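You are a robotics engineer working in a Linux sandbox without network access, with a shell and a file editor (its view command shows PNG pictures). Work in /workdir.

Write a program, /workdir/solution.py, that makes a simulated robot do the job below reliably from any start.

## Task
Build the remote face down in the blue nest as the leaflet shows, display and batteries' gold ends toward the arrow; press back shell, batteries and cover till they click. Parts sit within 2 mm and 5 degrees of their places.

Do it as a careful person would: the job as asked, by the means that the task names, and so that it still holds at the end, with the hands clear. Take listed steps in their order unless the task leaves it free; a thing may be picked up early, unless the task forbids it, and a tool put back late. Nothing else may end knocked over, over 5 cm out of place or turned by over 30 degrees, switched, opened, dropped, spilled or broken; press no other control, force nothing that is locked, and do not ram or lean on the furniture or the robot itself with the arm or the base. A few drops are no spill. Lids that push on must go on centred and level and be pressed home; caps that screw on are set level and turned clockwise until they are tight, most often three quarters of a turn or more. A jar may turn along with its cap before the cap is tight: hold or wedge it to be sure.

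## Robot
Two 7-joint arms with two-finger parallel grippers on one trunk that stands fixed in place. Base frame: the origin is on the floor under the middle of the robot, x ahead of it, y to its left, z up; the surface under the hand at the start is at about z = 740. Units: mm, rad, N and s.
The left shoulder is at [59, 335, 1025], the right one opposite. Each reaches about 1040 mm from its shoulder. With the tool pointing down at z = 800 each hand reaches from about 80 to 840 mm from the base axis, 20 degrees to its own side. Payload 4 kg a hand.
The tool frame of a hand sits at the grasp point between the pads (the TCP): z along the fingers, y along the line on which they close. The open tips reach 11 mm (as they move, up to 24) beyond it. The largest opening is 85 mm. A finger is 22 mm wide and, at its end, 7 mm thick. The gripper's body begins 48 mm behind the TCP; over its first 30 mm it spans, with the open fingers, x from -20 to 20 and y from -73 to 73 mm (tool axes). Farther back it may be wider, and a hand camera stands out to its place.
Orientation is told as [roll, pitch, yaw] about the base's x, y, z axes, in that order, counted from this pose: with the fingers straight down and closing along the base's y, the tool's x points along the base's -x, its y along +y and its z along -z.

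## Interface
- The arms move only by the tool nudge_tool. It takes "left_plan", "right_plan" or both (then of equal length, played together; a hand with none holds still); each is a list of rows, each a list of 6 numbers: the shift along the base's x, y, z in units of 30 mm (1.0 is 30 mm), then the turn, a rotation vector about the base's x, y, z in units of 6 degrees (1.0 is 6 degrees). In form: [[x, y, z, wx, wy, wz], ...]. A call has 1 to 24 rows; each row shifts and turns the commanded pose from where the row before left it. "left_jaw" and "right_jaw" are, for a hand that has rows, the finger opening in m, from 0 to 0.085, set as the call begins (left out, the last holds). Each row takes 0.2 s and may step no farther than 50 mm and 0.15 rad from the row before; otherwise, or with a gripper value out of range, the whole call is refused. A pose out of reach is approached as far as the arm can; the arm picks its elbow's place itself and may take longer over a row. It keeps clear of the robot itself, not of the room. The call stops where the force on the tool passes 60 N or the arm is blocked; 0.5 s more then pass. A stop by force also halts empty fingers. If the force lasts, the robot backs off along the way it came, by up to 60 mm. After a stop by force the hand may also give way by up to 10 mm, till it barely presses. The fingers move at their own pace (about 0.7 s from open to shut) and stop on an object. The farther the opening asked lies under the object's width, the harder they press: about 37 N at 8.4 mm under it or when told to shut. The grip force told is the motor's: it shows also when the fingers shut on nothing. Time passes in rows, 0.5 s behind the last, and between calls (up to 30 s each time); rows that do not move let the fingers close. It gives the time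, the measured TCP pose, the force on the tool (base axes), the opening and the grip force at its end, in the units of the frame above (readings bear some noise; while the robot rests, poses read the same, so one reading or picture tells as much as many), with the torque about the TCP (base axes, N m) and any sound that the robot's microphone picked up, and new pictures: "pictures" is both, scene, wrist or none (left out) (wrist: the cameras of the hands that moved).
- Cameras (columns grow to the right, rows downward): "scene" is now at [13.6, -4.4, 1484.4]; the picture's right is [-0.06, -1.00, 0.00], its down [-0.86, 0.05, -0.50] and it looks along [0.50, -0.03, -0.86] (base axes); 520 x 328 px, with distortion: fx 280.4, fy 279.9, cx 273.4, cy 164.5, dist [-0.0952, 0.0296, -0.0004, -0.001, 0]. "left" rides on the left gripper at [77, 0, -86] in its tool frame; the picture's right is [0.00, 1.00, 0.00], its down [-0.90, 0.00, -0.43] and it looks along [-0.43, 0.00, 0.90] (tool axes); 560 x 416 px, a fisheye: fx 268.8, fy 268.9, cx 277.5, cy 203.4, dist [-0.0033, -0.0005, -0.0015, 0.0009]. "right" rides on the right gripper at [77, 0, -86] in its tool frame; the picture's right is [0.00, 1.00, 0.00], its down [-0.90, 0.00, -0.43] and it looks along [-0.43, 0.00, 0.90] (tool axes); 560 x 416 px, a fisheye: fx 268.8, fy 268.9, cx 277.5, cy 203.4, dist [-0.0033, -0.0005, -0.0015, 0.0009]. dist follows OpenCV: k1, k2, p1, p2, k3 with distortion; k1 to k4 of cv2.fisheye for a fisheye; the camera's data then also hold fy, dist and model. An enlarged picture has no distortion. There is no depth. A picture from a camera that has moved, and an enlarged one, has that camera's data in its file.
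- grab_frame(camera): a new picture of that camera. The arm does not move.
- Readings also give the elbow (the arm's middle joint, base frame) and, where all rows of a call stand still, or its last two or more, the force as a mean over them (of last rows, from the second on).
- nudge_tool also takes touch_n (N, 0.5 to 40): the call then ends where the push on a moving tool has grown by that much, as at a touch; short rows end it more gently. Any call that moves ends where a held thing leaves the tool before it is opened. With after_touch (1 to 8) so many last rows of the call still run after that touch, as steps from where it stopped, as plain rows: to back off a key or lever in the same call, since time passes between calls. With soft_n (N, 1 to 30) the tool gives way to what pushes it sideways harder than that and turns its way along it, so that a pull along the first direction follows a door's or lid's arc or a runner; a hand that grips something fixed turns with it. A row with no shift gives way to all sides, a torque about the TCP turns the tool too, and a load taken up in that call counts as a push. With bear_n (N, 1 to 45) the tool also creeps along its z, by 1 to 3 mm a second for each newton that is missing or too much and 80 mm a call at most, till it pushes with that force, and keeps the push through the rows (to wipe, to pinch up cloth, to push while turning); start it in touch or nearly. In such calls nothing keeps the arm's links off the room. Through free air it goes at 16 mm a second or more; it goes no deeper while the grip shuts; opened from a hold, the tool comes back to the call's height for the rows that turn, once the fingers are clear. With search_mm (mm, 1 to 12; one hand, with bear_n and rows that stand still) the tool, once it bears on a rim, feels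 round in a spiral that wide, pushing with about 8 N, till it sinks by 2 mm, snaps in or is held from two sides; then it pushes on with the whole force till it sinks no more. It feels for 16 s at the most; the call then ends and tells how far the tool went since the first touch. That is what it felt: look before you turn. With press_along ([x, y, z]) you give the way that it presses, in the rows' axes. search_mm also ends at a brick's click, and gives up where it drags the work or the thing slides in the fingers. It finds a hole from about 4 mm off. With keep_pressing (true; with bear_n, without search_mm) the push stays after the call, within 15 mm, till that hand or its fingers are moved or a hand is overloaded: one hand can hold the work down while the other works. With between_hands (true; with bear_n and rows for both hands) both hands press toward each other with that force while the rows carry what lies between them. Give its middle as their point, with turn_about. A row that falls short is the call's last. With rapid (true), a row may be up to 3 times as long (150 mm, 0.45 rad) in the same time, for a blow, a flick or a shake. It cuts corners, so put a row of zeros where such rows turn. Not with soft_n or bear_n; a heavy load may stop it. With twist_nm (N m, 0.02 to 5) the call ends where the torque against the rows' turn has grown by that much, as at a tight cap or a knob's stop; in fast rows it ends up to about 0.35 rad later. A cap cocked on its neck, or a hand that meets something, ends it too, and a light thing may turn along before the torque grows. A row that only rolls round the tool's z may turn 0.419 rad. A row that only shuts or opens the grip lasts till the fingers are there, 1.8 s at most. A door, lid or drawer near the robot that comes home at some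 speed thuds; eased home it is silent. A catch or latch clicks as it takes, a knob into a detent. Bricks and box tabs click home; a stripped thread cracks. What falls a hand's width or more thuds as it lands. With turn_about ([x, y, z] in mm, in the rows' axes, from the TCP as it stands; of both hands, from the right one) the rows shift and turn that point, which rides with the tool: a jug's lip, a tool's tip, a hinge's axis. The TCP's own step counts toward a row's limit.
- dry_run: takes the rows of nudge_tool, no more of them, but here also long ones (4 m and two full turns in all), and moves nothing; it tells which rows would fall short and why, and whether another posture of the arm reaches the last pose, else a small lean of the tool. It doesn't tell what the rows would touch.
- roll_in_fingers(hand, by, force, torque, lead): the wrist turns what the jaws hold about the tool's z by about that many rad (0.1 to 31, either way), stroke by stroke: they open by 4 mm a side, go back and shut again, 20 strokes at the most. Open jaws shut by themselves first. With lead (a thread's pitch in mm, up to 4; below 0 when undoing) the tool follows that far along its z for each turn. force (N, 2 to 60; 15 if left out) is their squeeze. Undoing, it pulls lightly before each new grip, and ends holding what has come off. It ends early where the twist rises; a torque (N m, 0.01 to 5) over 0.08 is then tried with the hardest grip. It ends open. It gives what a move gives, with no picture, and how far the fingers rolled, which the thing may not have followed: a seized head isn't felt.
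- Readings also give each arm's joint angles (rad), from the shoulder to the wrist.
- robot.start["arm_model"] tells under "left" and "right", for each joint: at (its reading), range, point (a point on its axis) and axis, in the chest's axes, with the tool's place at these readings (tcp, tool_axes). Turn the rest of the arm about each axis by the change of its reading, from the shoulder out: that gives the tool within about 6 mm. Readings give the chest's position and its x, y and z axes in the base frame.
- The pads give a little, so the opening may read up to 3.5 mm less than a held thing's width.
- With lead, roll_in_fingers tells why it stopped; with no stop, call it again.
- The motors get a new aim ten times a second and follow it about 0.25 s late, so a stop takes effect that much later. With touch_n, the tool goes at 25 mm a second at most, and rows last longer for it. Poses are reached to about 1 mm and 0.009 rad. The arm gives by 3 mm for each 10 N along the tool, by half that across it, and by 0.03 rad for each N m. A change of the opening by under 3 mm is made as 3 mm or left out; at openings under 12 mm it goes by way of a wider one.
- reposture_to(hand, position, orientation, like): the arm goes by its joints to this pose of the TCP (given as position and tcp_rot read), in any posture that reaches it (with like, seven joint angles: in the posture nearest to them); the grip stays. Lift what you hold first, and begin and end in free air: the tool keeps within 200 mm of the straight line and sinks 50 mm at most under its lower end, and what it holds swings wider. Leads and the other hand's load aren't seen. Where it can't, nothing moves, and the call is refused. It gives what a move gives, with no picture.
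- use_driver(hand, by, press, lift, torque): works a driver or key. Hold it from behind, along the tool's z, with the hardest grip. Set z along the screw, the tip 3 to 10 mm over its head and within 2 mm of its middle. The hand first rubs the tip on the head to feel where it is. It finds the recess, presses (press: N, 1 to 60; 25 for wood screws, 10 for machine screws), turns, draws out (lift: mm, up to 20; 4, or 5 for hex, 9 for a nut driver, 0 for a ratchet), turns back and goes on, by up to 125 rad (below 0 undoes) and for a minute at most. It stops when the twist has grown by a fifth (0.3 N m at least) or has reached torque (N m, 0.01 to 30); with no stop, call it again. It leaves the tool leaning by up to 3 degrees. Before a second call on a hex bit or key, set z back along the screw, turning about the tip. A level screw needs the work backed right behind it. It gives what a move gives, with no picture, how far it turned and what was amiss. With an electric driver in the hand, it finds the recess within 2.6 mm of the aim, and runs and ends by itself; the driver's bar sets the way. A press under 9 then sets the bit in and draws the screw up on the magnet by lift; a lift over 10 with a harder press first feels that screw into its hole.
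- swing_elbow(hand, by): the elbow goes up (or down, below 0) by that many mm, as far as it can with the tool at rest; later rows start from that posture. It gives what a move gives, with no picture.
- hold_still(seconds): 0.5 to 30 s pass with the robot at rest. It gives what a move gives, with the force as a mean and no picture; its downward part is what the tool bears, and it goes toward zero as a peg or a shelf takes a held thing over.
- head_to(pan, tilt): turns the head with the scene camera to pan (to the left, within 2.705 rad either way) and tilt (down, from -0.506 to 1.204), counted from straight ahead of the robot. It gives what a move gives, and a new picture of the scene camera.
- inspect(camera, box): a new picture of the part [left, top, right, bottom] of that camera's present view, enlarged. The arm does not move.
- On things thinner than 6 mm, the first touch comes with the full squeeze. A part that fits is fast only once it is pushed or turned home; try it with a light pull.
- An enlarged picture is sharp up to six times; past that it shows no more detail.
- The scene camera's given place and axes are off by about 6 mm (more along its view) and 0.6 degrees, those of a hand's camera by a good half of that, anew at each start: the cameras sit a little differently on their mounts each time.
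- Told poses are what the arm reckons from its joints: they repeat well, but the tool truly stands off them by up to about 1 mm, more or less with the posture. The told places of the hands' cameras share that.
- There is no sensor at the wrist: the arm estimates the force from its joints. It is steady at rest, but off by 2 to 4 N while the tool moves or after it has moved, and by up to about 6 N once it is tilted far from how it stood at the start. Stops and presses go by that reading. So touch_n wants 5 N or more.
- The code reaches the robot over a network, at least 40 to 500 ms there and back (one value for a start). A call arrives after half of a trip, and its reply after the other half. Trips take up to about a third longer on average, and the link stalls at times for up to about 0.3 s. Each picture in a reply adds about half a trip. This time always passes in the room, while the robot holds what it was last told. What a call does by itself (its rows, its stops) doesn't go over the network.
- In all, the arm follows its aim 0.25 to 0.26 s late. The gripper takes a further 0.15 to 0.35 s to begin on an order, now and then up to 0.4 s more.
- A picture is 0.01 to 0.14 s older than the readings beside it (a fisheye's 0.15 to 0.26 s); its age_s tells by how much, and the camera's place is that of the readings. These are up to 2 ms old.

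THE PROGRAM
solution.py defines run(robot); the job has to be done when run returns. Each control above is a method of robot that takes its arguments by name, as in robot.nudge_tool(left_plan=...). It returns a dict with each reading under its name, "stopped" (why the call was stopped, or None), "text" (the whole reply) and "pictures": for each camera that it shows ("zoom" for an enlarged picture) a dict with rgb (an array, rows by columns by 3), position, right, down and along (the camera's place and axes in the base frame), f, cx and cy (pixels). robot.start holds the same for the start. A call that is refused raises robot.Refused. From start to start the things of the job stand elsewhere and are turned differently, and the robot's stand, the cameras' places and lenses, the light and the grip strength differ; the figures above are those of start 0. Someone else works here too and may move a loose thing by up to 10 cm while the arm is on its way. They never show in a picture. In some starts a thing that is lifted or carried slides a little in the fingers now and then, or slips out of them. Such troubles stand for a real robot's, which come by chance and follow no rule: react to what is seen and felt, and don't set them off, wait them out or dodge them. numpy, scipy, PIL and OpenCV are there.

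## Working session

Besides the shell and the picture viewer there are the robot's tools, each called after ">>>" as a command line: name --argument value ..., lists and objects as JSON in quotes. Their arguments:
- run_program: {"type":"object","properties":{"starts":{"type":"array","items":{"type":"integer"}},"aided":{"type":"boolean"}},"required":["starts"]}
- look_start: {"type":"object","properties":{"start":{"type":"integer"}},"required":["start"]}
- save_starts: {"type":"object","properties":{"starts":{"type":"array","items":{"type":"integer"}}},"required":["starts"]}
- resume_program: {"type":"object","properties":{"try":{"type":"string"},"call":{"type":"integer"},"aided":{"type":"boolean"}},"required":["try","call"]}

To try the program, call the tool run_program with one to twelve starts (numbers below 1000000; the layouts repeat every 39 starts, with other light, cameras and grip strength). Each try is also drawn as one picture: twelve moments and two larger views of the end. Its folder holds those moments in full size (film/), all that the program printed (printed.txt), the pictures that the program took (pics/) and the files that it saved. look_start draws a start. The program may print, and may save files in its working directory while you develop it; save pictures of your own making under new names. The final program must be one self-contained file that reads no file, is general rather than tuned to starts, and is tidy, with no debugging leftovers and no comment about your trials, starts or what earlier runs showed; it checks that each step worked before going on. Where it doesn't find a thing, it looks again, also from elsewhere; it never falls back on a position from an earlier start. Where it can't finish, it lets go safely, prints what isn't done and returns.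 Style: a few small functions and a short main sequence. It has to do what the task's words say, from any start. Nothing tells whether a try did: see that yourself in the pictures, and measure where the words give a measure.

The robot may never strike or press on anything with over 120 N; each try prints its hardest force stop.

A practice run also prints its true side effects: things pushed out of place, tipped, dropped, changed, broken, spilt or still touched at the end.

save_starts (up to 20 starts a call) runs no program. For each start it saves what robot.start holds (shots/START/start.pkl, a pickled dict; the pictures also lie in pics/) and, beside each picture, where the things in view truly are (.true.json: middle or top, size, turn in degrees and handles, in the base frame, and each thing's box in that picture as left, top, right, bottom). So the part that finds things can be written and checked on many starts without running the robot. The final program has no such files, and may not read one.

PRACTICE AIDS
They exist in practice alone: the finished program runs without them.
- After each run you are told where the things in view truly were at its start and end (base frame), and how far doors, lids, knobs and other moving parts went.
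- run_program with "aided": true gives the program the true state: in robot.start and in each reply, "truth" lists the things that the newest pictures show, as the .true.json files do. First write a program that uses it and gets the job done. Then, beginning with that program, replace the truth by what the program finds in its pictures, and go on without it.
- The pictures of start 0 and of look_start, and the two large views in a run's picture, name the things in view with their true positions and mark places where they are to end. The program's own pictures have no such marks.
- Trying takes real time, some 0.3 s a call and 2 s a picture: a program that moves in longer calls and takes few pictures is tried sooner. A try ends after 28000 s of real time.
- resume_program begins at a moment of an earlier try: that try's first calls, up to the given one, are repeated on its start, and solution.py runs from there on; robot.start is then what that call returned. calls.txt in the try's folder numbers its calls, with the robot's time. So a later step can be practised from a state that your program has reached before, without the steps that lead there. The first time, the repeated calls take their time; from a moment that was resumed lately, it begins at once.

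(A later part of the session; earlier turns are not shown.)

```bash
cd /workdir && cat src/5_task.py
```

```text
# ---------------------------------------------------------------- handling parts


@dataclass(eq=False)
class Grasp:
    """hand: the hand's pose in the part's frame."""
    arm: Arm
    hand: np.ndarray
    width: float
    cost: float = 0.0


def grip_pose(shape, grip, lean, roll=0.0):
    """The hand's pose in the part's frame, with both fingertips down at the best level."""
    x, y, yaw, width = grip
    hand = pose(x, y, 0, yaw) @ pose(roll=roll) @ pose(pitch=lean) @ pose(-np.clip(lean / 2, -8, 8), 0, tip(width) - 3)
    ends = carried(hand, fingertips(width, width))[:, 2].reshape(2, 4, -1)[:, 0]
    return raised(hand, shape.hold[0] - ends.min(1).max())


def grasps(bench, part, leans=(0, 12, -12, 22, -22, 32, -32), ignoring=None):
    """The ways to take the part where it lies, the best first."""
    found = []
    for grip in part.shape.grips:
        slope = six(part.pose @ pose(yaw=grip[2]))[5]
        for lean, roll in product(leans, (0, -slope / 2, -slope) if abs(slope) > 3 else (0,)):
            hand = part.pose @ grip_pose(part.shape, grip, lean, roll)
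            rise = max(0, bench.clash(carried(hand, fingertips(grip[3], grip[3] + 6)), part, ignoring))
            hand = inv(part.pose) @ raised(hand, rise)
            cost = 8 * (rise / np.ptp(part.shape.hold)) ** 2 + norm(grip[:2]) / 40
            cost += 2 * (lean / 30) ** 2 + 3 * (roll / 8) ** 2
            cost += sum(6 * np.exp(-norm(six(inv(hand) @ tried)) / 20) for tried in part.failed)
            found += [Grasp(arm, hand, grip[3], cost + bench.strain(arm, part.pose @ hand)) for arm in bench.arms]
    return sorted((grasp for grasp in found if grasp.cost < np.inf), key=lambda grasp: grasp.cost)


def setting_cost(bench, part, grasp, goal, drop=0.0):
    """How awkward it is to set the part down at the goal with that grasp."""
    hand = goal @ grasp.hand
    fingers = np.split(carried(hand, fingertips(grasp.width, grasp.width + 5)), 2)
    least, most = sorted(max(0, bench.clash(finger, part)) for finger in fingers)
    return bench.strain(grasp.arm, hand) + most / 2 + 6 * max(0, most - drop) + 10 * max(0, most - least - 0.8)


def pick(bench, part, grasp):
    """Grips the part, after a last look from right above it."""
    arm = grasp.arm
    part.failed.append(grasp.hand)
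    bench.travel(arm, raised(part.pose @ grasp.hand, 40), grasp.width + 22)
    view = arm.look(part.pose[:3, 3], 2 * max(part.shape.size) + 40)
    seen, agreement = best_fit([view], part.shape, part.pose, (1, 1, 0.1, 1, 0.1, 0.1))
    if agreement < 0.35:
        raise Setback(f'the {part.name} has moved')
    hand = seen @ grasp.hand
    arm.move(raised(hand, 28), opening=grasp.width + 6, rest=3)
    arm.move(raised(hand, 14), raised(hand, -0.7 * min(3, len(part.failed))), step=4, touch_n=7)
    arm.move(opening=grasp.width - (4 if grasp.width > 15 else 8), rest=5)
    if abs(arm.opening - grasp.width + 0.3) > 2:
        let_go(arm, grasp.width + 6)
        raise Setback(f'the grip on the {part.name} missed')
    bench.held = part, grasp
    part.failed.pop()
    held = inv(arm.pose) @ seen
    grasp.hand = inv(pose(y=-carried(held, [*grasp.hand[:2, 3], 0])[1]) @ held)


def carry(bench, goal, height):
    """Lifts the held part gently and brings it over the goal."""
    _, grasp = bench.held
    grasp.arm.move(raised(grasp.arm.aim, 12), step=4)
    bench.travel(grasp.arm, raised(goal @ grasp.hand, height))


def let_go(arm, opening):
    arm.move(opening=opening, rest=4)
    arm.move(raised(arm.aim, 15), step=5)


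def release(bench, goal):
    part, grasp = bench.held
    part.pose, bench.held = goal, None
    let_go(grasp.arm, grasp.width + 5)


def lower(bench, goal):
    """Lowers the held part onto the goal and lets go. Fingers that land first are eased off before they open."""
    _, grasp = bench.held
    arm, hand = grasp.arm, goal @ grasp.hand
    arm.move(raised(hand, -3), step=2, touch_n=6)
    if arm.pose[2, 3] > hand[2, 3] + 2:
        arm.move(raised(hand, arm.pose[2, 3] - hand[2, 3] + 1))
    release(bench, goal)


def slot_in(bench, goal):
    """Feels for the slot with the held window, which is in where it sinks well below the height of the rim.
    The hand is eased off before it opens, as a push on the very end of the shell would tip it."""
    part, grasp = bench.held
    around = sorted(product(np.arange(-2.4, 2.5, 0.6), (0, 0.7, -0.7)), key=lambda at: abs(at[0]) + 2 * abs(at[1]))
    rim, untried = 3.1, around[:1] + around
    while untried:
        hand = pose(*untried.pop(0)) @ goal @ grasp.hand
        for _ in range(2):
            grasp.arm.move(raised(hand, rim + 1.5), step=4, rest=2)
        grasp.arm.move(raised(hand, -2), step=2, touch_n=6)
        height = grasp.arm.pose[2, 3] - hand[2, 3]
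        if height < rim - 1.8:
            grasp.arm.move(raised(hand, height), step=2, touch_n=6)
            return release(bench, goal)
        if rim + 0.6 < height < 6.5:
            rim, untried = height, list(around)
    raise Setback(f'the {part.name} did not go into its slot')


def set_over(bench, goal):
    """Lowers the held back shell with its end wall well outside the window, and only then brings it in line."""
    _, grasp = bench.held
    wide = goal @ pose(2) @ grasp.hand
    grasp.arm.move(raised(wide, 11), raised(wide, 2.5), raised(goal @ grasp.hand, 2), step=2, rest=2, touch_n=10)
    lower(bench, goal)


def drop_in(bench, goal):
    """Lets the held battery fall the last bit, as the outer finger would else catch the ridge beside its bay."""
    _, grasp = bench.held
    grasp.arm.move(raised(goal @ grasp.hand, 3.5), step=2, rest=2, touch_n=6)
    release(bench, goal)


def measure_grip(bench):
    """Sees how the held part sits in the fingers. Gives the view, with the part blanked."""
    part, grasp = bench.held
    shape, guess = part.shape, grasp.arm.pose @ inv(grasp.hand)
    along, aside, _ = abs(carried(inv(grasp.hand), shape.edges[:, :3])).T
    squash = 1 - abs(grasp.hand[:2, 1]) * max(0, 1 - grasp.arm.opening / grasp.width) * (shape is KEYPAD)
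    view = grasp.arm.look(guess[:3, 3], 200)
    free = ((along > 16) | (aside < grasp.width / 2 - 0.7)) & view.shows(carried(guess, shape.edges[:, [0, 1, 3]]))
    shape = replace(shape, edges=shape.edges[free] * [*squash, 1, 1, 1, 1, 1])
    sway, bob = shape.sway / 8, min(4, max(shape.size) / 15)
    seen, agreement = fit([view], shape, guess, (2, 1.2, 0.7, 0.5), (1.5, 0.7, 0.3, 1.5, sway, sway / 2))
    slid, better = fit([view], shape, guess, (8, 5, 3, 2, 1.2, 0.7, 0.5), (6, 2, bob, 8, 6 * sway, 2 * sway))
    if better > agreement + 0.15:
        seen, agreement = slid, better
    if agreement < 0.3:
        raise Setback(f'the {part.name} is not in the fingers as it should be')
    grasp.hand = inv(seen) @ view.hand
    view.blank(shape, seen)
    return view


def insert(bench, seat):
    """Brings the held part over its seat, lines it up by sight and sets it in."""
    part, grasp = bench.held
    goal = raised(seat, part.proud)
    carry(bench, goal, 26)
    for height in (12, 12) if part.shape is BACK else (11, 8):
        goal = raised(inv(drift(bench, [measure_grip(bench)])) @ seat, part.proud)
        if setting_cost(bench, part, grasp, goal, part.drop + 2) > 25:
            raise Setback(f'the {part.name} cannot be set in as it is held')
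        grasp.arm.move(raised(goal @ grasp.hand, height), step=8, rest=2)
    finish = {WINDOW: slot_in, BACK: set_over, BATTERY: drop_in}
    (lower if part.clicked else finish.get(part.shape, lower))(bench, goal)


def free_spots(bench, part, room, yaws=(0, 90, -90, 180)):
    """Level poses on the bare table before the trays, with that much room at the part's sides."""
    length, width, _ = np.add(part.shape.size, (22, room, 0))
    outline = np.array(spots(np.linspace(-length, length, 15), np.linspace(-width, width, 13), 0.5))
    poses = [pose(bench.nest[0, 3] + x, y, TABLE, yaw)
             for x, y, yaw in product(range(-305, -120, 35), range(-315, 316, 35), yaws)]
    return [raised(T, -part.shape.underside[0, 2]) for T in poses if bench.clash(carried(T, outline), part) < 0]


def best_way(bench, part, options, goals, drop=0.0, worth=lambda goal: 0):
    """The cost, grasp and goal that go best together."""
    ways = [(grasp.cost + setting_cost(bench, part, grasp, goal, drop) + worth(goal), grasp, goal)
            for grasp, goal in product(options, goals)]
    return min(ways, key=lambda way: way[0], default=(np.inf, None, None))


def remoteness(goal):
    return norm(goal[:2, 3] - [450, 0]) / 150 + abs(six(goal)[3]) / 90


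def set_aside(bench, part, goals=None, worth=remoteness):
    """Moves the part, or the one in the fingers, to one of the goals or any free spot that both arms reach."""
    options = [bench.held[1]] if bench.held else grasps(bench, part)[:8]
    for room in (22, 15, 8):
        nearest = sorted(goals or free_spots(bench, part, room), key=worth)[:60]
        cost, grasp, goal = best_way(bench, part, options, nearest, 6, worth)
        if cost < np.inf:
            break
        goals = None
    else:
        raise Setback(f'there is no way to move the {part.name} aside')
    if not bench.held:
        pick(bench, part, grasp)
    carry(bench, goal, 22)
    lower(bench, goal)


def can_slide_out(bench, part):
    """Whether the part lies flat on the table among the fixtures, with a free way toward the robot."""
    x, _, z = carried(inv(bench.nest), part.pose[:3, 3])
    way = np.vstack([carried(pose(-shift) @ part.pose, 0.8 * part.shape.underside) for shift in (15, 30, 45)])
    return x > -150 and z < -8 and part.shape is not WINDOW and bench.clash(way, part) < 2.5


def fetch(bench, part):
    """Takes the part to its seat; or, if no grasp suits both places, to a spot from where one will."""
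    options = grasps(bench, part)
    if norm(bench.offset(part, part.pose)[:3]) < 5 and not any(grasp.cost < 8 + 8 * part.coaxed for grasp in options):
        part.coaxed += 1
        return slide(bench, part, part.pose @ inv(pose(*bench.offset(part, part.pose))))
    if not any(grasp.cost < 5 for grasp in options) and can_slide_out(bench, part):
        return slide(bench, part, pose(-45) @ part.pose)
    seats = bench.seats(part)
    cost, grasp, goal = best_way(bench, part, options, [raised(seat, part.proud) for seat in seats], part.drop)
    if not options or cost > options[0].cost + 12:
        return set_aside(bench, part)
    pick(bench, part, grasp)
    insert(bench, raised(goal, -part.proud))


def reach_to_press(bench, point):
    """Brings the shut fingertips of the handier arm over a point. Gives that arm and its pose at the point."""
    ways = [(arm, pose(*point) @ grip_pose(RIM, (0, 0, yaw, 0), lean)) for arm in bench.arms
            for yaw in six(bench.shell)[3] + np.array([0, 180]) for lean in (0, 12, -12, 22, -22, 32, -32)]
    arm, hand = min(ways, key=lambda way: bench.strain(*way) + way[0].distance(way[1]) / 800)
    bench.travel(arm, raised(hand, 25), 0)
    arm.move(raised(hand, 5), step=10, rest=2)
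    return arm, hand


def press(bench, part):
    arm, hand = reach_to_press(bench, carried(part.pose, [0, 0, part.shape.size[2]]))
    clicks = arm.clicks
    arm.move(raised(hand, -38), step=2, touch_n=36)
    arm.move(raised(hand, 15), step=6)
    part.clicked |= arm.clicks > clicks
    part.pose = raised(part.pose, -part.proud) if part.clicked else part.pose


def slide(bench, part, goal, x=0):
    """Slides a part to the goal under the fingertips, which bear on it at that x. As the arm gives, it aims beyond."""
    patch = carried(part.pose, spots((x - 10, x, x + 10), (-6, 0, 6), 0))
    arm, hand = reach_to_press(bench, patch.mean(0) + [0, 0, bench.clash(patch)])
    arm.move(raised(hand, -8), step=2, touch_n=7)
    pressing, way = raised(arm.aim, -2.5), (goal - part.pose)[:2, 3]
    beyond = pose(*way / (norm(way) + 0.3)) @ level(goal)
    arm.move(pressing, beyond @ inv(level(part.pose)) @ pressing, step=0.7, rest=2, touch_n=20)
    arm.move(raised(arm.aim, 20), step=4)
    part.pose = goal


def best_swing(bench, part):
    """The cost, grasp and goal with which a fallen part is best swung up onto its edge where it lies.
    The wrist has to lie toward the middle, as the elbow follows it and would else come near the wall."""
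    def roomy(grasp):
        hand, lane = part.pose @ grasp.hand, list(product([32], range(-70, 71, 20), range(40, 161, 20)))
        inward = grasp.arm.side * hand[1, 2] < -0.8
        return inward and bench.strain(grasp.arm, hand) < 9 and bench.clash(carried(hand, lane), part) < 0
    (length, _, height), swing = part.shape.size, SWING[part.shape]
    middle = abs(pose(pitch=swing)[2]) @ [length, 0, height / 2, 0]
    goals = [part.pose @ pose(z=middle, pitch=pitch) @ pose(z=-height / 2) for pitch in (swing, -swing)]
    return best_way(bench, part, filter(roomy, grasps(bench, part, [68])), goals, 1)


def stand_up(bench, part):
    """Takes a fallen part with the hand lying low on its side, swings it up and sets it on its edge.
    The window stays standing; the display tips on over."""
    cost, grasp, goal = best_swing(bench, part)
    if cost > 25 or on_nest(bench, part):
        part.failed.clear()
        goals = [T for T in free_spots(bench, part, 22, (90, -90)) if best_swing(bench, replace(part, pose=T))[0] < 19]
        return set_aside(bench, part, goals, lambda T: norm(abs(T[:2, 3]) - [470, 230]) / 100)
    spot = part.pose
    pick(bench, part, grasp)
    carry(bench, goal, 22)
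    lower(bench, goal)
    part.shape, part.pose = part.upright, spot


# ---------------------------------------------------------------- freeing a wedged display
# A thin part (the host) can be caught between the display's glass and its frame. It yields only to a steady push.


def backings(bench, host, caught):
    """Poses in which the nest and a tray back the host while the display is pushed out of its side: across the mouth
    of the gap between them or, if the display is too near its end for that, aslant with the other end in the gap."""
    length, width, _ = host.shape.size
    end, side = -np.sign(caught[0, 3]), np.sign(caught[1, 3])
    span = end * carried(caught, DISPLAY.underside)[:, 0]
    if span.min() > 13 - length:
        square = pose(yaw=-90 * side) @ pose(-caught[0, 3], -side * (width + 13))
        return [bench.nest @ pose(-94.6, y, -11) @ square for y in (GAP, -GAP)]
    found = []
    for y, depth in product((GAP, -GAP), min(78, length - span.max() - 11) - np.array([0, 4, 8, 12])):
        slant = np.degrees(np.arcsin(min(1, 51.5 / np.hypot(depth, 2 * width))) - np.arctan2(2 * width, depth))
        corner = bench.nest @ pose(-94.6, y + 25.75 * end * side, -11, 90 - end * (90 + side * slant))
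        found.append(corner @ pose(end * (depth - length), -side * width))
    return found


def brace(bench, host, display, caught):
    """Takes the host to a backing, or first clears a part away from there."""
    lane = spots(caught[0, 3] + np.arange(-24, 25, 6), np.sign(caught[1, 3]) * np.arange(-60, 151, 5), 0)
    loose = [other for other in bench.others(host, display) if not other.done]

    def covers(shape, T, goal):
        return sunk(carried(goal, [*host.shape.underside, *lane]), T, shape.boxes, 10) > -999

    def blockers(goal):
        return [other for other in loose if covers(other.shape, other.pose, goal)]
    goals = backings(bench, host, caught)
    goal = min(goals, key=lambda goal: len(blockers(goal)) + norm(goal[:2, 3] - [450, 0]) / 1000)
    for other in blockers(goal)[:1]:
        locate(bench, other)
        if other in blockers(goal):
            set_aside(bench, other, [T for T in free_spots(bench, other, 22) if not covers(other.shape, T, goal)])
        return
    goals = [other for other in goals if norm(other[:2, 3] - goal[:2, 3]) < 30]
    set_aside(bench, host, goals, lambda other: norm(other[:2, 3] - goal[:2, 3]) / 4)


def footholds(bench, host, caught):
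    """Hand poses and openings at which the fingertips stand on the host right behind the display: shut at the middle of
    an edge that lies square, else astride the hindmost corner. The hand leans the way that it is to push."""
    frame = pose(*caught[:2, 3], host.shape.boxes[0, 4], 90 * np.sign(caught[1, 3]))
    x, y, _ = carried(inv(frame) @ caught, np.array(rect(-22, 22, -19, 19, 0, 0, ANY, 0, 0.25))[:, :3]).T
    square = abs((six(caught)[3] + 45) % 90 - 45) < 10
    for depth in (0,) if square else (4, 6, 8, 10, 12, 14, 1.5):
        chord = np.zeros(1) if square else y[x < x.min() + depth]
        middle, opening = (chord.min() + chord.max()) / 2, 0 if square else min(np.ptp(chord) + 2, 32)
        met = x[abs(abs(y - middle) - opening / 2 - 3.5) < 4.4].min()
        hand = frame @ pose(met - 4.2, middle, 3, 0, 22) @ pose(-8, 0, tip(opening) - 3)
        tips = carried(hand, fingertips(opening, opening))
        if all(abs(sunk(tips, np.eye(4), host.shape.boxes, rim)) < 0.5 for rim in (0.5, -0.5)):
            yield from ((host.pose @ hand @ pose(yaw=yaw), opening) for yaw in (0, 180))


def lean_on(bench, arm, way, weight):
    """Pushes steadily for some minutes, bearing down with that weight, till what resists gives way or moves no more.
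    The arm yields like a spring, so the lead of its aim sets the force."""
    start, gone, loaded, free = arm.aim, 0.0, [], False
    while not free and len(loaded) < 20 and (len(loaded) < 5 or gone > loaded[-5] + 0.5):
        lead = gone + 28
        if arm.move(pose(*way * lead) @ start, step=1.5, touch_n=40)['stopped']:
            break
        reply = arm.read(bench.robot.hold_still(seconds=20 if loaded else 1))
        if reply['stopped']:
            arm.aim = arm.pose
            break
        excess = reply[arm.name + '_wrist_force'][2] - weight
        start, gone = raised(start, np.clip(excess / 2, -2, 3)), (arm.pose - start)[:3, 3] @ way
        free = gone > (lead - 6 if loaded else 40)
        if loaded or gone < lead - 12:
            loaded.append(gone)
    relaxed = pose(*way * ((arm.pose - start)[:3, 3] @ way - 3)) @ start
    for _ in range(2):
        arm.move(relaxed, step=2, rest=2, touch_n=40)


def push_out(bench, host, caught):
    """Pushes the display sideways off the host."""
    holds = list(footholds(bench, host, caught))[:2]
    ways = [(arm, *hold) for hold, arm in product(holds, bench.arms) if bench.strain(arm, hold[0]) < np.inf]
    if not ways:
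        return set_aside(bench, host, free_spots(bench, host, 45))
    arm, hand, opening = min(ways, key=lambda way: bench.strain(*way[:2]))
    bench.travel(arm, raised(hand, 25), opening)
    arm.move(raised(hand, 7), step=8, rest=2)
    arm.move(raised(hand, -4), step=2, touch_n=6)
    weight = 24 if opening else 10
    arm.move(raised(arm.aim, -0.6 * weight), step=2, touch_n=40)
    lean_on(bench, arm, level(host.pose)[:3, 1] * np.sign(caught[1, 3]), weight)
    arm.move(raised(arm.aim, 25), step=4, touch_n=40)


def work_loose(bench, host, display, caught):
    """Looks whether the display has stayed with the host. If so, takes the next step to get it out."""
    locate(bench, host)
    if not examine(bench, display, host.pose @ caught):
        locate(bench, display)
    caught = inv(host.pose) @ display.pose
    bench.wedge = (host, display, caught) if tangled(host, display) and caught[2, 3] > -3.5 else None
    if not bench.wedge:
        return
    if any((abs(six(inv(goal) @ host.pose)) < [10, 20, 1.5, 10, 3, 3]).all() for goal in backings(bench, host, caught)):
        push_out(bench, host, caught)
    else:
        brace(bench, host, display, caught)


def untangle(bench, host, display):
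    """Lifts the host away from the display."""
    bench.wedge = host, display, inv(host.pose) @ display.pose
    set_aside(bench, host, free_spots(bench, host, 45))


# ---------------------------------------------------------------- the job


def lies_on(a, b):
    """Whether a part lies on another."""
    points = carried(inv(b.pose) @ a.pose, a.shape.underside)
    within = (abs(points[:, :2]) < np.subtract(b.shape.size[:2], 1)).all(1)
    return within.any() and points[within, 2].mean() > b.shape.underside[0, 2] + 1


def tangled(host, display):
    """Whether a thin part may be caught in the display."""
    points = carried(inv(host.pose) @ display.pose, display.shape.underside)
    within = (abs(points[:, :2]) < np.subtract(host.shape.size[:2], 1)).all(1)
    return display.shape is DISPLAY and host.shape in (FRONT, BOARD) and within.any()


def on_nest(bench, part):
    return (abs(carried(inv(bench.nest) @ part.pose, part.shape.underside)[:, :2]) < [84, 38]).all(1).any()


def rides(part, shell):
    return shell.shape is FRONT and norm(six(inv(shell.pose @ part.seat) @ part.pose)[:4]) < 3


def crowds(bench, other, part):
    """Whether the other part leaves no room for the fingers at this one."""
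    def best(ignoring):
        return min((grasp.cost for grasp in grasps(bench, part, ignoring=ignoring)), default=np.inf)
    gap = norm(other.pose[:2, 3] - part.pose[:2, 3]) - other.shape.size[0] - part.shape.size[0]
    return gap < 30 and best(None) > best(other) + 20


def in_the_way(bench, part):
    """A loose part that lies on the nest or on this part, is tangled with it or crowds it, if there is one."""
    loose = [other for other in bench.others(part) if not other.done and not rides(other, part)]
    for other in loose:
        if on_nest(bench, other) or lies_on(other, part) or tangled(other, part) or tangled(part, other):
            return other
    return next((other for other in loose if crowds(bench, other, part)), None)


def clear_away(bench, part, blocker):
    locate(bench, blocker)
    if in_the_way(bench, part) is not blocker:
        return
    if tangled(part, blocker):
        untangle(bench, part, blocker)
    elif tangled(blocker, part):
        untangle(bench, blocker, part)
    else:
        set_aside(bench, blocker)


def resting(bench, part):
    """Whether the part lies on its seat, ready to be pressed."""
    if part.shape is BACK and part.clicked and rides_up(bench, part, part.pose):
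        return False
    x, y, z, yaw, pitch, roll = bench.offset(part, part.pose)
    straight = abs(yaw) < 4 + 2 * part.shape.rolls and np.hypot(pitch, roll) < 12
    return straight and np.hypot(x, y) < 2.2 and z < part.proud + 2.5


def seated(bench, part):
    """Whether the part is home. The display's glass rides on the edge of its opening when it is only a little off."""
    x, y, z, yaw, pitch, roll = bench.offset(part, part.pose)
    if part.proud:
        return part.clicked and resting(bench, part) and z < part.proud / 2 + 1.5
    play = 0.8 if part.shape is DISPLAY and part.settled < 4 else 1.8
    return np.hypot(x, y) < play and -2.5 < z < 1.3 and abs(yaw) < 3.5 and np.hypot(pitch, roll) < 4.2


def ready_for(bench, part):
    """Looks whether what the part is to cover is still in its seat."""
    covered = [other for other in bench.parts if other.shape in part.covers]
    for other in covered:
        other.done = examine(bench, other, other.pose) and seated(bench, other)
    return all(other.done for other in covered)


def settle(bench, part):
    """Presses a part on the nest home or sets it in anew. If that will not do, takes it off to see under it."""
    part.settled += 1
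    if part.shape is FRONT and part.settled % 3 == 0:
        set_aside(bench, part)
        find_parts(bench, survey(bench, 45))
    elif (part.covers or part.proud) and not part.clicked and part.settled % 4 == 0:
        set_aside(bench, part)
    elif part.proud and resting(bench, part):
        press(bench, part)
    else:
        fetch(bench, part)


def advance(bench, part):
    """Looks at the part and takes the next action that brings it nearer to its seat."""
    locate(bench, part)
    blocker = in_the_way(bench, part)
    if blocker:
        clear_away(bench, part, blocker)
    elif part.shape is not part.upright:
        stand_up(bench, part)
    elif seated(bench, part):
        part.done = True
        if part.shape in (FRONT, BACK):
            bench.set_shell(part.pose)
    elif on_nest(bench, part):
        settle(bench, part)
    elif part.clicked or ready_for(bench, part):
        fetch(bench, part)


def recover(bench):
    """After a setback, puts down what is still held and frees the hands."""
    if bench.held:
        part, grasp = bench.held
        part.failed.append(grasp.hand)
        grasp.arm.move(rest=3)
        if grasp.arm.opening > grasp.width - 2.5:
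            return set_aside(bench, part)
        x, y, _, yaw, _, _ = six(grasp.arm.pose @ inv(grasp.hand))
        part.pose, bench.held = pose(x, y, TABLE + 6, yaw), None


def attempt(bench, action, *things):
    """Runs an action. Tells whether it went through."""
    try:
        action(bench, *things)
    except (Setback, bench.robot.Refused, ValueError) as setback:
        print('Setback:', setback)
        return False
    return True


def build(bench):
    if not any(attempt(bench, take_stock, shift) for shift in (0, 45, -45)):
        raise Hopeless('not everything was found')
    tries = Counter()
    while part := next((part for part in bench.parts if not part.done), None):
        step = (work_loose, *bench.wedge) if bench.wedge else (advance, part)
        tries[step[:2]] += 1
        if tries[step[:2]] > (30 if bench.wedge else 14):
            raise Hopeless('the display would not come loose' if bench.wedge else f'the {part.name} would not go in')
        if attempt(bench, recover):
            attempt(bench, *step)


def withdraw(bench):
    """Lets go of what is still held and takes the hands away."""
    if not attempt(bench, recover) and bench.held:
        _, grasp = bench.held
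        below = grasp.arm.aim @ inv(grasp.hand)
        attempt(bench, lower, raised(below, TABLE - below[2, 3]))
    for arm in bench.arms if bench.nest is not None else ():
        attempt(bench, Bench.park, arm)


def run(robot):
    bench = Bench(robot)
    try:
        build(bench)
    except Hopeless as reason:
        print('Giving up:', reason)
    withdraw(bench)
    missing = [part.name for part in bench.parts if not part.done]
    print('Not in place: ' + ', '.join(missing) if missing else 'The remote is built.')
```

```bash
cd /workdir && cat src/4_bench.py
```

```text
# ---------------------------------------------------------------- the bench


@dataclass(eq=False)
class Part:
    """seat: its place in the front shell's frame. proud: how much higher it rests until it is pressed home.
    drop: how far above its seat the fingers may have to stop. covers: the shapes that it hides or shuts in.
    shape and pose: how and where it was last seen."""
    name: str
    upright: Shape
    seat: np.ndarray
    proud: float = 0.0
    drop: float = 0.0
    covers: tuple = ()
    shape: Shape = None
    pose: np.ndarray = None
    done: bool = False
    clicked: bool = False
    coaxed: int = 0
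    settled: int = 0
    viewpoint: np.ndarray = 0
    failed: list = field(default_factory=list)

    def __post_init__(self):
        self.shape = self.shape or self.upright


class Bench:
    """What is known of the room, and the ways of the arms through it. shell: where the front shell sits or is to sit.
    held: the part in the fingers and its grasp. wedge: a part that may be caught in the display, the display and its
    pose in that part's frame."""

    def __init__(self, robot):
        self.robot, self.arms = robot, [Arm(robot, 'left'), Arm(robot, 'right')]
        self.nest = self.leaflet = self.shell = self.held = self.wedge = None
        self.parts = [
            Part('front shell', FRONT, pose()),
            Part('display', DISPLAY, pose(45.5, 0, 0.7), drop=4),
            Part('keypad', KEYPAD, pose(-13, 0, -0.9), drop=5),
            Part('infrared window', WINDOW, pose(72.3, 0, 2)),
            Part('circuit board', BOARD, pose(-1, 0, 5), covers=(DISPLAY, KEYPAD, WINDOW)),
            Part('back shell', BACK, pose(0, 0, 4.6), proud=2, covers=(WINDOW, BOARD)),
            Part('first battery', BATTERY, pose(-46, 12, 14), proud=5),
            Part('second battery', BATTERY, pose(-46, -12, 14), proud=5),
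            Part('battery cover', COVER, pose(-45, 0, 15.2), proud=2, covers=(BATTERY,))]

    def part(self, shape):
        return next(part for part in self.parts if part.upright is shape)

    def other(self, arm):
        return self.arms[arm is self.arms[0]]

    def others(self, *parts):
        return [other for other in self.parts if other not in parts and other.pose is not None]

    def seats(self, part):
        return [self.shell @ part.seat @ pose(yaw=yaw) for yaw in ((0, 180) if part.shape.twin else (0,))]

    def offset(self, part, T):
        """How a pose lies relative to the part's seat: x, y, z, yaw, pitch and roll."""
        return min((six(inv(seat) @ T) for seat in self.seats(part)), key=lambda off: abs(off[3]))

    def set_shell(self, T):
        x, y, _, yaw, _, _ = six(T)
        self.shell = pose(x, y, self.nest[2, 3], yaw)

    def clash(self, points, *parts):
        """How far the points would have to rise to clear all but those parts."""
        near = [other for other in self.others(*parts) if norm(points[:, :2] - other.pose[:2, 3], axis=1).min() < 85]
        depths = [sunk(points, other.pose, other.shape.boxes) for other in near]
        return max([sunk(points, self.nest, FIXTURES), *depths])

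    def intrusion(self, T):
        """How far a hand reaches into the leaflet; below 0 if it is clear."""
        x, y, z = carried(inv(self.leaflet) @ T, np.r_[BULK, spots((-4, 4), (-45, 45), -15)]).T
        return np.min([x - LEAFLET_SLOPE * z, 215 - abs(y), 265 - z], axis=0).max()

    def parking(self, arm):
        return pose(370, 280 * arm.side + self.nest[1, 3] / 2, 1020, 20 * arm.side)

    def strain(self, arm, T):
        """How awkward a pose is for an arm; infinite if it cannot take it."""
        bulk = carried(T, BULK)
        apart = norm(bulk[:, :2] - self.parking(self.other(arm))[:2, 3] + [30, 0], axis=1).min()
        if not arm.reaches(T) or apart < 150 or sunk(bulk, self.nest, FIXTURES, 5) > -8:
            return np.inf
        intrusion, wall = self.intrusion(T), 615 - arm.side * (arm.elbow(T)[1] - self.nest[1, 3])
        if intrusion > -10 or wall < 70 or not 10 < arm.bend(T) < 110:
            return np.inf
        tight = max(0, intrusion + 35) / 5 + max(0, 130 - wall) / 15 + max(0, norm(arm.wrist(T)) - 690) / 50
        return (tilt(T) / 30) ** 2 + tight - arm.side * T[1, 3] / 1000

    def roomy(self, arm, T):
        """The nearest pose from which the hand can turn all the way round."""
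        (x, y, z), (far, middle) = cruising(T)[:3, 3], self.nest[:2, 3]
        out = np.array([min(x, far - 40), np.clip(y, middle - 330, middle + 330)]) - arm.shoulder[:2]
        swing = 310 * np.sin(np.radians(tilt(T)))
        out *= np.clip(norm(out), min(320 + swing, 510), max(700 - swing, 510)) / norm(out)
        return pose(*(arm.shoulder[:2] + out), z, *six(T)[3:])

    def travel(self, arm, T, opening=None, alone=True):
        """Goes up, across and down to a pose, with the other arm out of the way."""
        if alone:
            self.park(self.other(arm))
        if arm.awry:
            clear = self.roomy(arm, arm.aim)
            arm.move(cruising(arm.aim), raised(clear, max(0, CRUISE + 80 - clear[2, 3])), step=20, touch_n=30)
            arm.unfold()
        start, end = arm.unwound(cruising(arm.aim)), arm.unwound(cruising(T))
        straight = (pose(*way) for way in np.linspace(start, end, 20))
        grazing = self.leaflet is not None and max(map(self.intrusion, straight)) > -10
        detour = [self.roomy(arm, arm.aim), self.roomy(arm, T)] if grazing or abs(end[3] - start[3]) > 25 else []
        arm.move(cruising(arm.aim), *detour, cruising(T), T, opening=opening, rest=2)

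    def park(self, arm):
        if norm(arm.aim[:3, 3] - self.parking(arm)[:3, 3]) > 10:
            self.travel(arm, self.parking(arm), alone=False)


# ---------------------------------------------------------------- finding things


def plans_of(bench, views):
    """The views from above, for the part of the table that the leaflet does not hide."""
    def allowed(eye, points):
        shear = [[1, 0, 0], [0, 1, 0], [-LEAFLET_SLOPE, 0, 1]]
        eye, ends = carried(inv(bench.leaflet), eye) @ shear, carried(inv(bench.leaflet), points) @ shear
        crossing = eye + (ends - eye) * eye[0] / np.minimum(eye[0] - ends[..., :1], -1)
        hidden = (ends[..., 0] > 0) & (abs(crossing[..., 1]) < 215) & (crossing[..., 2] < 275)
        return ~hidden & (abs(points[..., :2] - bench.nest[:2, 3]) < [390, 600]).all(-1)
    return [Plan(view, allowed) for view in views]


def spot_nest(bench):
    """A first idea of where the nest is, from the head."""
    for pan in (0.0, 0.3, -0.3):
        bench.robot.head_to(pan=pan, tilt=0.87)
        view = View(bench.robot.inspect(camera='scene', box=[150, 44, 390, 284])['pictures']['zoom'])
        for score, T in Plan(view, lambda eye, points: points[..., 0] < 820).search(NEST, 1):
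            if score > 0.4:
                bench.nest = pose(*T[:3, 3])
                return
    raise Setback('the nest was not found')


def overlook(bench, arm, point, turn=15):
    """A wide view from high above a point of the table."""
    out = point - arm.shoulder[:2]
    out *= np.clip(norm(out), 300, 580) / norm(out)
    camera = pose(*(out + arm.shoulder[:2]), TABLE + 350, np.degrees(np.arctan2(out[1], out[0])) + turn * arm.side)
    bench.travel(arm, camera @ pose(77, 0, -86), 85)
    return arm.look(carried(camera, [110, 0, -350]), 460)


def survey(bench, shift=0):
    return [overlook(bench, arm, bench.nest[:2, 3] + [x + shift, (y + shift) * arm.side])
            for arm in bench.arms for x, y in ((-190, 330), (-10, 330), (-10, 110), (-190, 110))]


def spot_leaflet(bench, views):
    """Finds the middle of the leaflet's foot, by the white within its outline."""
    feet = [bench.nest @ pose(x, y, -12, yaw)
            for x, y, yaw in product(range(80, 230, 7), range(-192, 193, 12), range(-21, 22, 3))]

    def whiteness(inset):
        rim = spots([inset], range(-200, 201, 20), max(0, inset) / LEAFLET_SLOPE)
        rim += [(z * LEAFLET_SLOPE, (210 - inset) * side, z) for z in range(10, 135, 13) for side in (1, -1)]
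        points = np.array([carried(foot, rim) for foot in feet])
        shown = [view.shows(points) for view in views]
        white = sum(sample(colour_share(view.tints, 'white'), view.pixels(points)) * mask
                    for view, mask in zip(views, shown))
        return (white / np.maximum(sum(shown), 1)).mean(1)
    scores = whiteness(4) - whiteness(-7)
    if scores.max() < 0.25:
        raise Setback('the leaflet was not found')
    bench.leaflet = feet[scores.argmax()]


def viewpoint(bench, arm, target, turn, aside, distance=175):
    """A pose from which the hand's camera looks down at a point, leaning toward the shoulder as far as is needed."""
    out = target - arm.shoulder
    frame = pose(*target, np.degrees(np.arctan2(out[1], out[0])))
    hand = pose(yaw=turn * arm.side) @ pose(77 - 0.22 * distance, aside, distance - 86)
    return min((frame @ pose(pitch=-lean) @ hand for lean in range(0, 41, 4)), key=lambda T: bench.strain(arm, T))


def close_views(bench, part, target, size):
    """Two views of a point from side by side: the easiest to take, but not those that were last taken of the part."""
    ways = []
    for arm, turn, middle in product(bench.arms, (30, 105, 180, 255), (0, 45, -45)):
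        poses = [viewpoint(bench, arm, target, turn, middle + aside) for aside in (-42, 42)]
        cost = sum(bench.strain(arm, T) for T in poses) + arm.distance(poses[0]) / 400 + abs(middle) / 45
        ways.append((cost + 2 * (norm(poses[0] - part.viewpoint) < 10), arm, poses))
    cost, arm, poses = min(ways, key=lambda way: way[0])
    part.viewpoint, views = poses[0], []
    for T in poses if cost < np.inf else ():
        bench.travel(arm, T, 85)
        views.append(arm.look(target, size))
    return views


def measure_nest(bench, plans):
    """Sets both hands' cameras right on the nest, and takes the nest's pose from them."""
    found = candidates(plans, NEST)
    if not found:
        raise Setback('the nest was not found')
    x, y, _, yaw, _, _ = six(found[0][1])
    bench.nest, seen = pose(x, y, TABLE + 12, yaw), []
    for arm in bench.arms:
        views = []
        for turn, aside, distance in ((30, 0, 260), (30, -30, 175), (120, 0, 175), (210, 30, 175), (295, 0, 175)):
            T = viewpoint(bench, arm, bench.nest[:3, 3], turn, aside, distance)
            if bench.strain(arm, T) < np.inf:
                bench.travel(arm, T, 85)
                views.append(arm.look(bench.nest[:3, 3], 230))
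        seen.append(calibrate(arm, views, bench.nest))
    bench.nest = bench.shell = seen[0] @ pose(*six(inv(seen[0]) @ seen[1]) / 2)


def overlapped(bench, part, T):
    """The other parts within whose outline the middle of a pose lies."""
    return [other for other in bench.others(part) if sunk(T[None, :3, 3], other.pose, other.shape.boxes) > -999]


def trust(bench, part, T):
    """How likely it is that what looks like the part at that pose is not a piece of another part.
    Either end of the back shell looks much like the cover."""
    within = [] if part.upright is DISPLAY else overlapped(bench, part, T)
    inside = [other.shape for other in within if sunk(T[None, :3, 3], other.pose, other.shape.boxes) > 3.5]
    if part.shape is COVER and BACK in inside:
        return 0
    astray = norm(bench.offset(part, T)[:2]) > 10
    return 0.8 if inside and astray or not all(other.done for other in within) else 1


def leads(bench, part, plans):
    """Where the plans' views may show the part, the likeliest first: score, shape and pose."""
    found = []
    for shape in filter(None, (part.upright, FALLEN.get(part.upright))):
        for score, T in candidates(plans, shape):
            taken = any(other.shape is shape for other in overlapped(bench, part, T))
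            if not taken and all(norm(T[:3, 3] - lead[2][:3, 3]) > 8 or lead[1] is not shape for lead in found):
                found.append((score * trust(bench, part, T) ** 3, shape, T))
    return sorted((lead for lead in found if lead[0] > 0.12), key=lambda lead: -lead[0])


def drift(bench, views):
    """What to apply to poses from these views so that the nest in them comes to lie on the known one."""
    return bench.nest @ inv(fit(views, NEST, bench.nest, (2, 1.2, 0.7, 0.5), (0.7, 0.7, 0.5, 0.2, 0.1, 0.1))[0])


def grounded(bench, part, views):
    """The height of a small part shows poorly. Gives its pose at the level of the fixture that it seems to rest on."""
    ray = part.pose[:3, 3] - np.mean([view.camera[:3, 3] for view in views], 0)
    rise = sunk(part.pose[None, :3, 3], bench.nest, FIXTURES)
    return pose(*ray * rise / ray[2]) @ part.pose if abs(rise) < 2.5 and tilt(part.pose) < 4 else part.pose


def examine(bench, part, guess):
    """Looks closely where the part should be. Tells whether it was there."""
    at_nest = norm(guess[:2, 3] - bench.nest[:2, 3]) < 85
    middle, size = (bench.nest, 230) if at_nest else (guess, 2 * max(part.shape.size) + 70)
    views = close_views(bench, part, middle[:3, 3], size)
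    if not views:
        return False
    if at_nest and part.shape is BACK:
        watch_window(bench, views)
    elif at_nest and part.shape is not COVER:
        follow_shell(bench, views)

    def check(shape, T):
        off = bench.offset(part, T)
        seen, T = (IN_PLACE.get(shape, shape), raised(T, max(0, -off[2]))) if norm(off[:4]) < 4 else (shape, T)
        T, agreement = best_fit(views, seen, T, (5, 5, seen.bob, 8, seen.sway, seen.sway))
        buried = soft(sunk(carried(T, shape.underside), bench.nest, FIXTURES, -2) - shape.hollow, 2, 4)
        score = agreement * (0.6 + 0.4 * colour_score(views, seen, T)) * (1 - 0.4 * buried)
        return score * trust(bench, part, T) - seen.least, shape, T
    best = check(part.shape, guess)
    if best[0] < 0.28:
        found = leads(bench, part, plans_of(bench, views))[:4]
        best = max([best] + [check(shape, T) for _, shape, T in found], key=lambda lead: lead[0])
    if best[0] < 0:
        return False
    _, part.shape, part.pose = best
    if at_nest:
        part.pose = drift(bench, views) @ part.pose
    elif part.upright is WINDOW:
        part.pose = grounded(bench, part, views)
    return True


def watch_window(bench, views):
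    """Looks whether the back shell has thrown the window out of its slot."""
    window = bench.part(WINDOW)
    for score, shape, T in leads(bench, window, plans_of(bench, views))[:1] if window.done else ():
        if score > 0.5 and norm(bench.offset(window, T)[:2]) > 6:
            window.done, window.shape, window.pose = False, shape, T
            raise Setback('the window has come out')


def rides_up(bench, shell, T):
    """Whether a shell at that pose rests on the blocks of the nest instead of between them."""
    return carried(inv(bench.nest @ shell.seat) @ T, shell.shape.underside)[:, 2].max() > 2.8


def reseat(bench, shell, T):
    """Slides the open shell off the blocks. The shut one can be lifted, so it is only marked for that."""
    shell.pose, shell.done, bench.shell = T, shell.shape is FRONT, bench.nest
    if shell.shape is FRONT:
        off, shell.coaxed = inv(bench.nest) @ T, shell.coaxed + 1
        slide(bench, shell, bench.nest @ inv(off), 58 * np.sign(off[2, 0]))
        shell.pose = bench.nest


def follow_shell(bench, views):
    """Updates where the shell sits within the play of the nest. If it is gone, the work begins anew."""
    front, back = bench.part(FRONT), bench.part(BACK)
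    top, shape = (back, BACK) if back.clicked else (front, RIM)
    if not top.done:
        return
    shift = drift(bench, views)
    guess = inv(shift) @ bench.shell @ top.seat
    T, agreement = fit(views, shape, guess, (1.5, 1, 0.7, 0.5), (1, 1, 0.2, 0.6, 0.05, 0.05))
    for pitch in (1.5, -1.5) if agreement < 0.96 and (top is back or front.coaxed < 4) else ():
        riding, better = best_fit(views, shape, T @ pose(z=2, pitch=pitch), (4, 4, 2, 3, 2, 3))
        if better > max(0.7, agreement + 0.04) and rides_up(bench, top, shift @ riding):
            reseat(bench, top, shift @ riding)
            raise Setback('the shell had left its seat')
    if agreement > 0.38:
        return bench.set_shell(shift @ T)
    for part in bench.parts if top is front else [back]:
        part.pose, part.done = None if part.done and part is not top else part.pose, False
    bench.shell = bench.nest
    raise Setback('the shell has left the nest')


def locate(bench, part):
    """Finds the part: where it was last seen, else round there, else anywhere on the table."""
    last = part.pose
    if last is not None and examine(bench, part, last):
        return
    part.pose = None
    for shift in (0, 60) if last is None else (None, 0, 60):
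        if shift is None:
            arm = min(bench.arms, key=lambda arm: norm(arm.shoulder - last[:3, 3]))
            views = [overlook(bench, arm, last[:2, 3] + [-70, y]) for y in (-50, 50)]
        else:
            views = survey(bench, shift)
        for _, part.shape, T in leads(bench, part, plans_of(bench, views))[:3]:
            if examine(bench, part, T):
                return
    raise Setback(f'the {part.name} was not found')


def find_parts(bench, views):
    """Finds the loose parts in a survey, with a close look at those that do not stand out from their look-alikes."""
    plans, unsure = plans_of(bench, views), []
    for part in sorted((part for part in bench.parts if not part.done), key=lambda part: -part.shape.size[0]):
        (score, part.shape, part.pose), (rival, _, _), *_ = leads(bench, part, plans) + 2 * [(0.15, part.shape, None)]
        if score < rival + 0.2:
            unsure.append(part)
    for part in unsure:
        with suppress(Setback):
            locate(bench, part)


def take_stock(bench, shift):
    """Finds the nest and all parts."""
    for arm in bench.arms:
        arm.unfold()
    spot_nest(bench)
    views = survey(bench, shift)
    spot_leaflet(bench, views)
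    measure_nest(bench, plans_of(bench, views))
    find_parts(bench, views)
```

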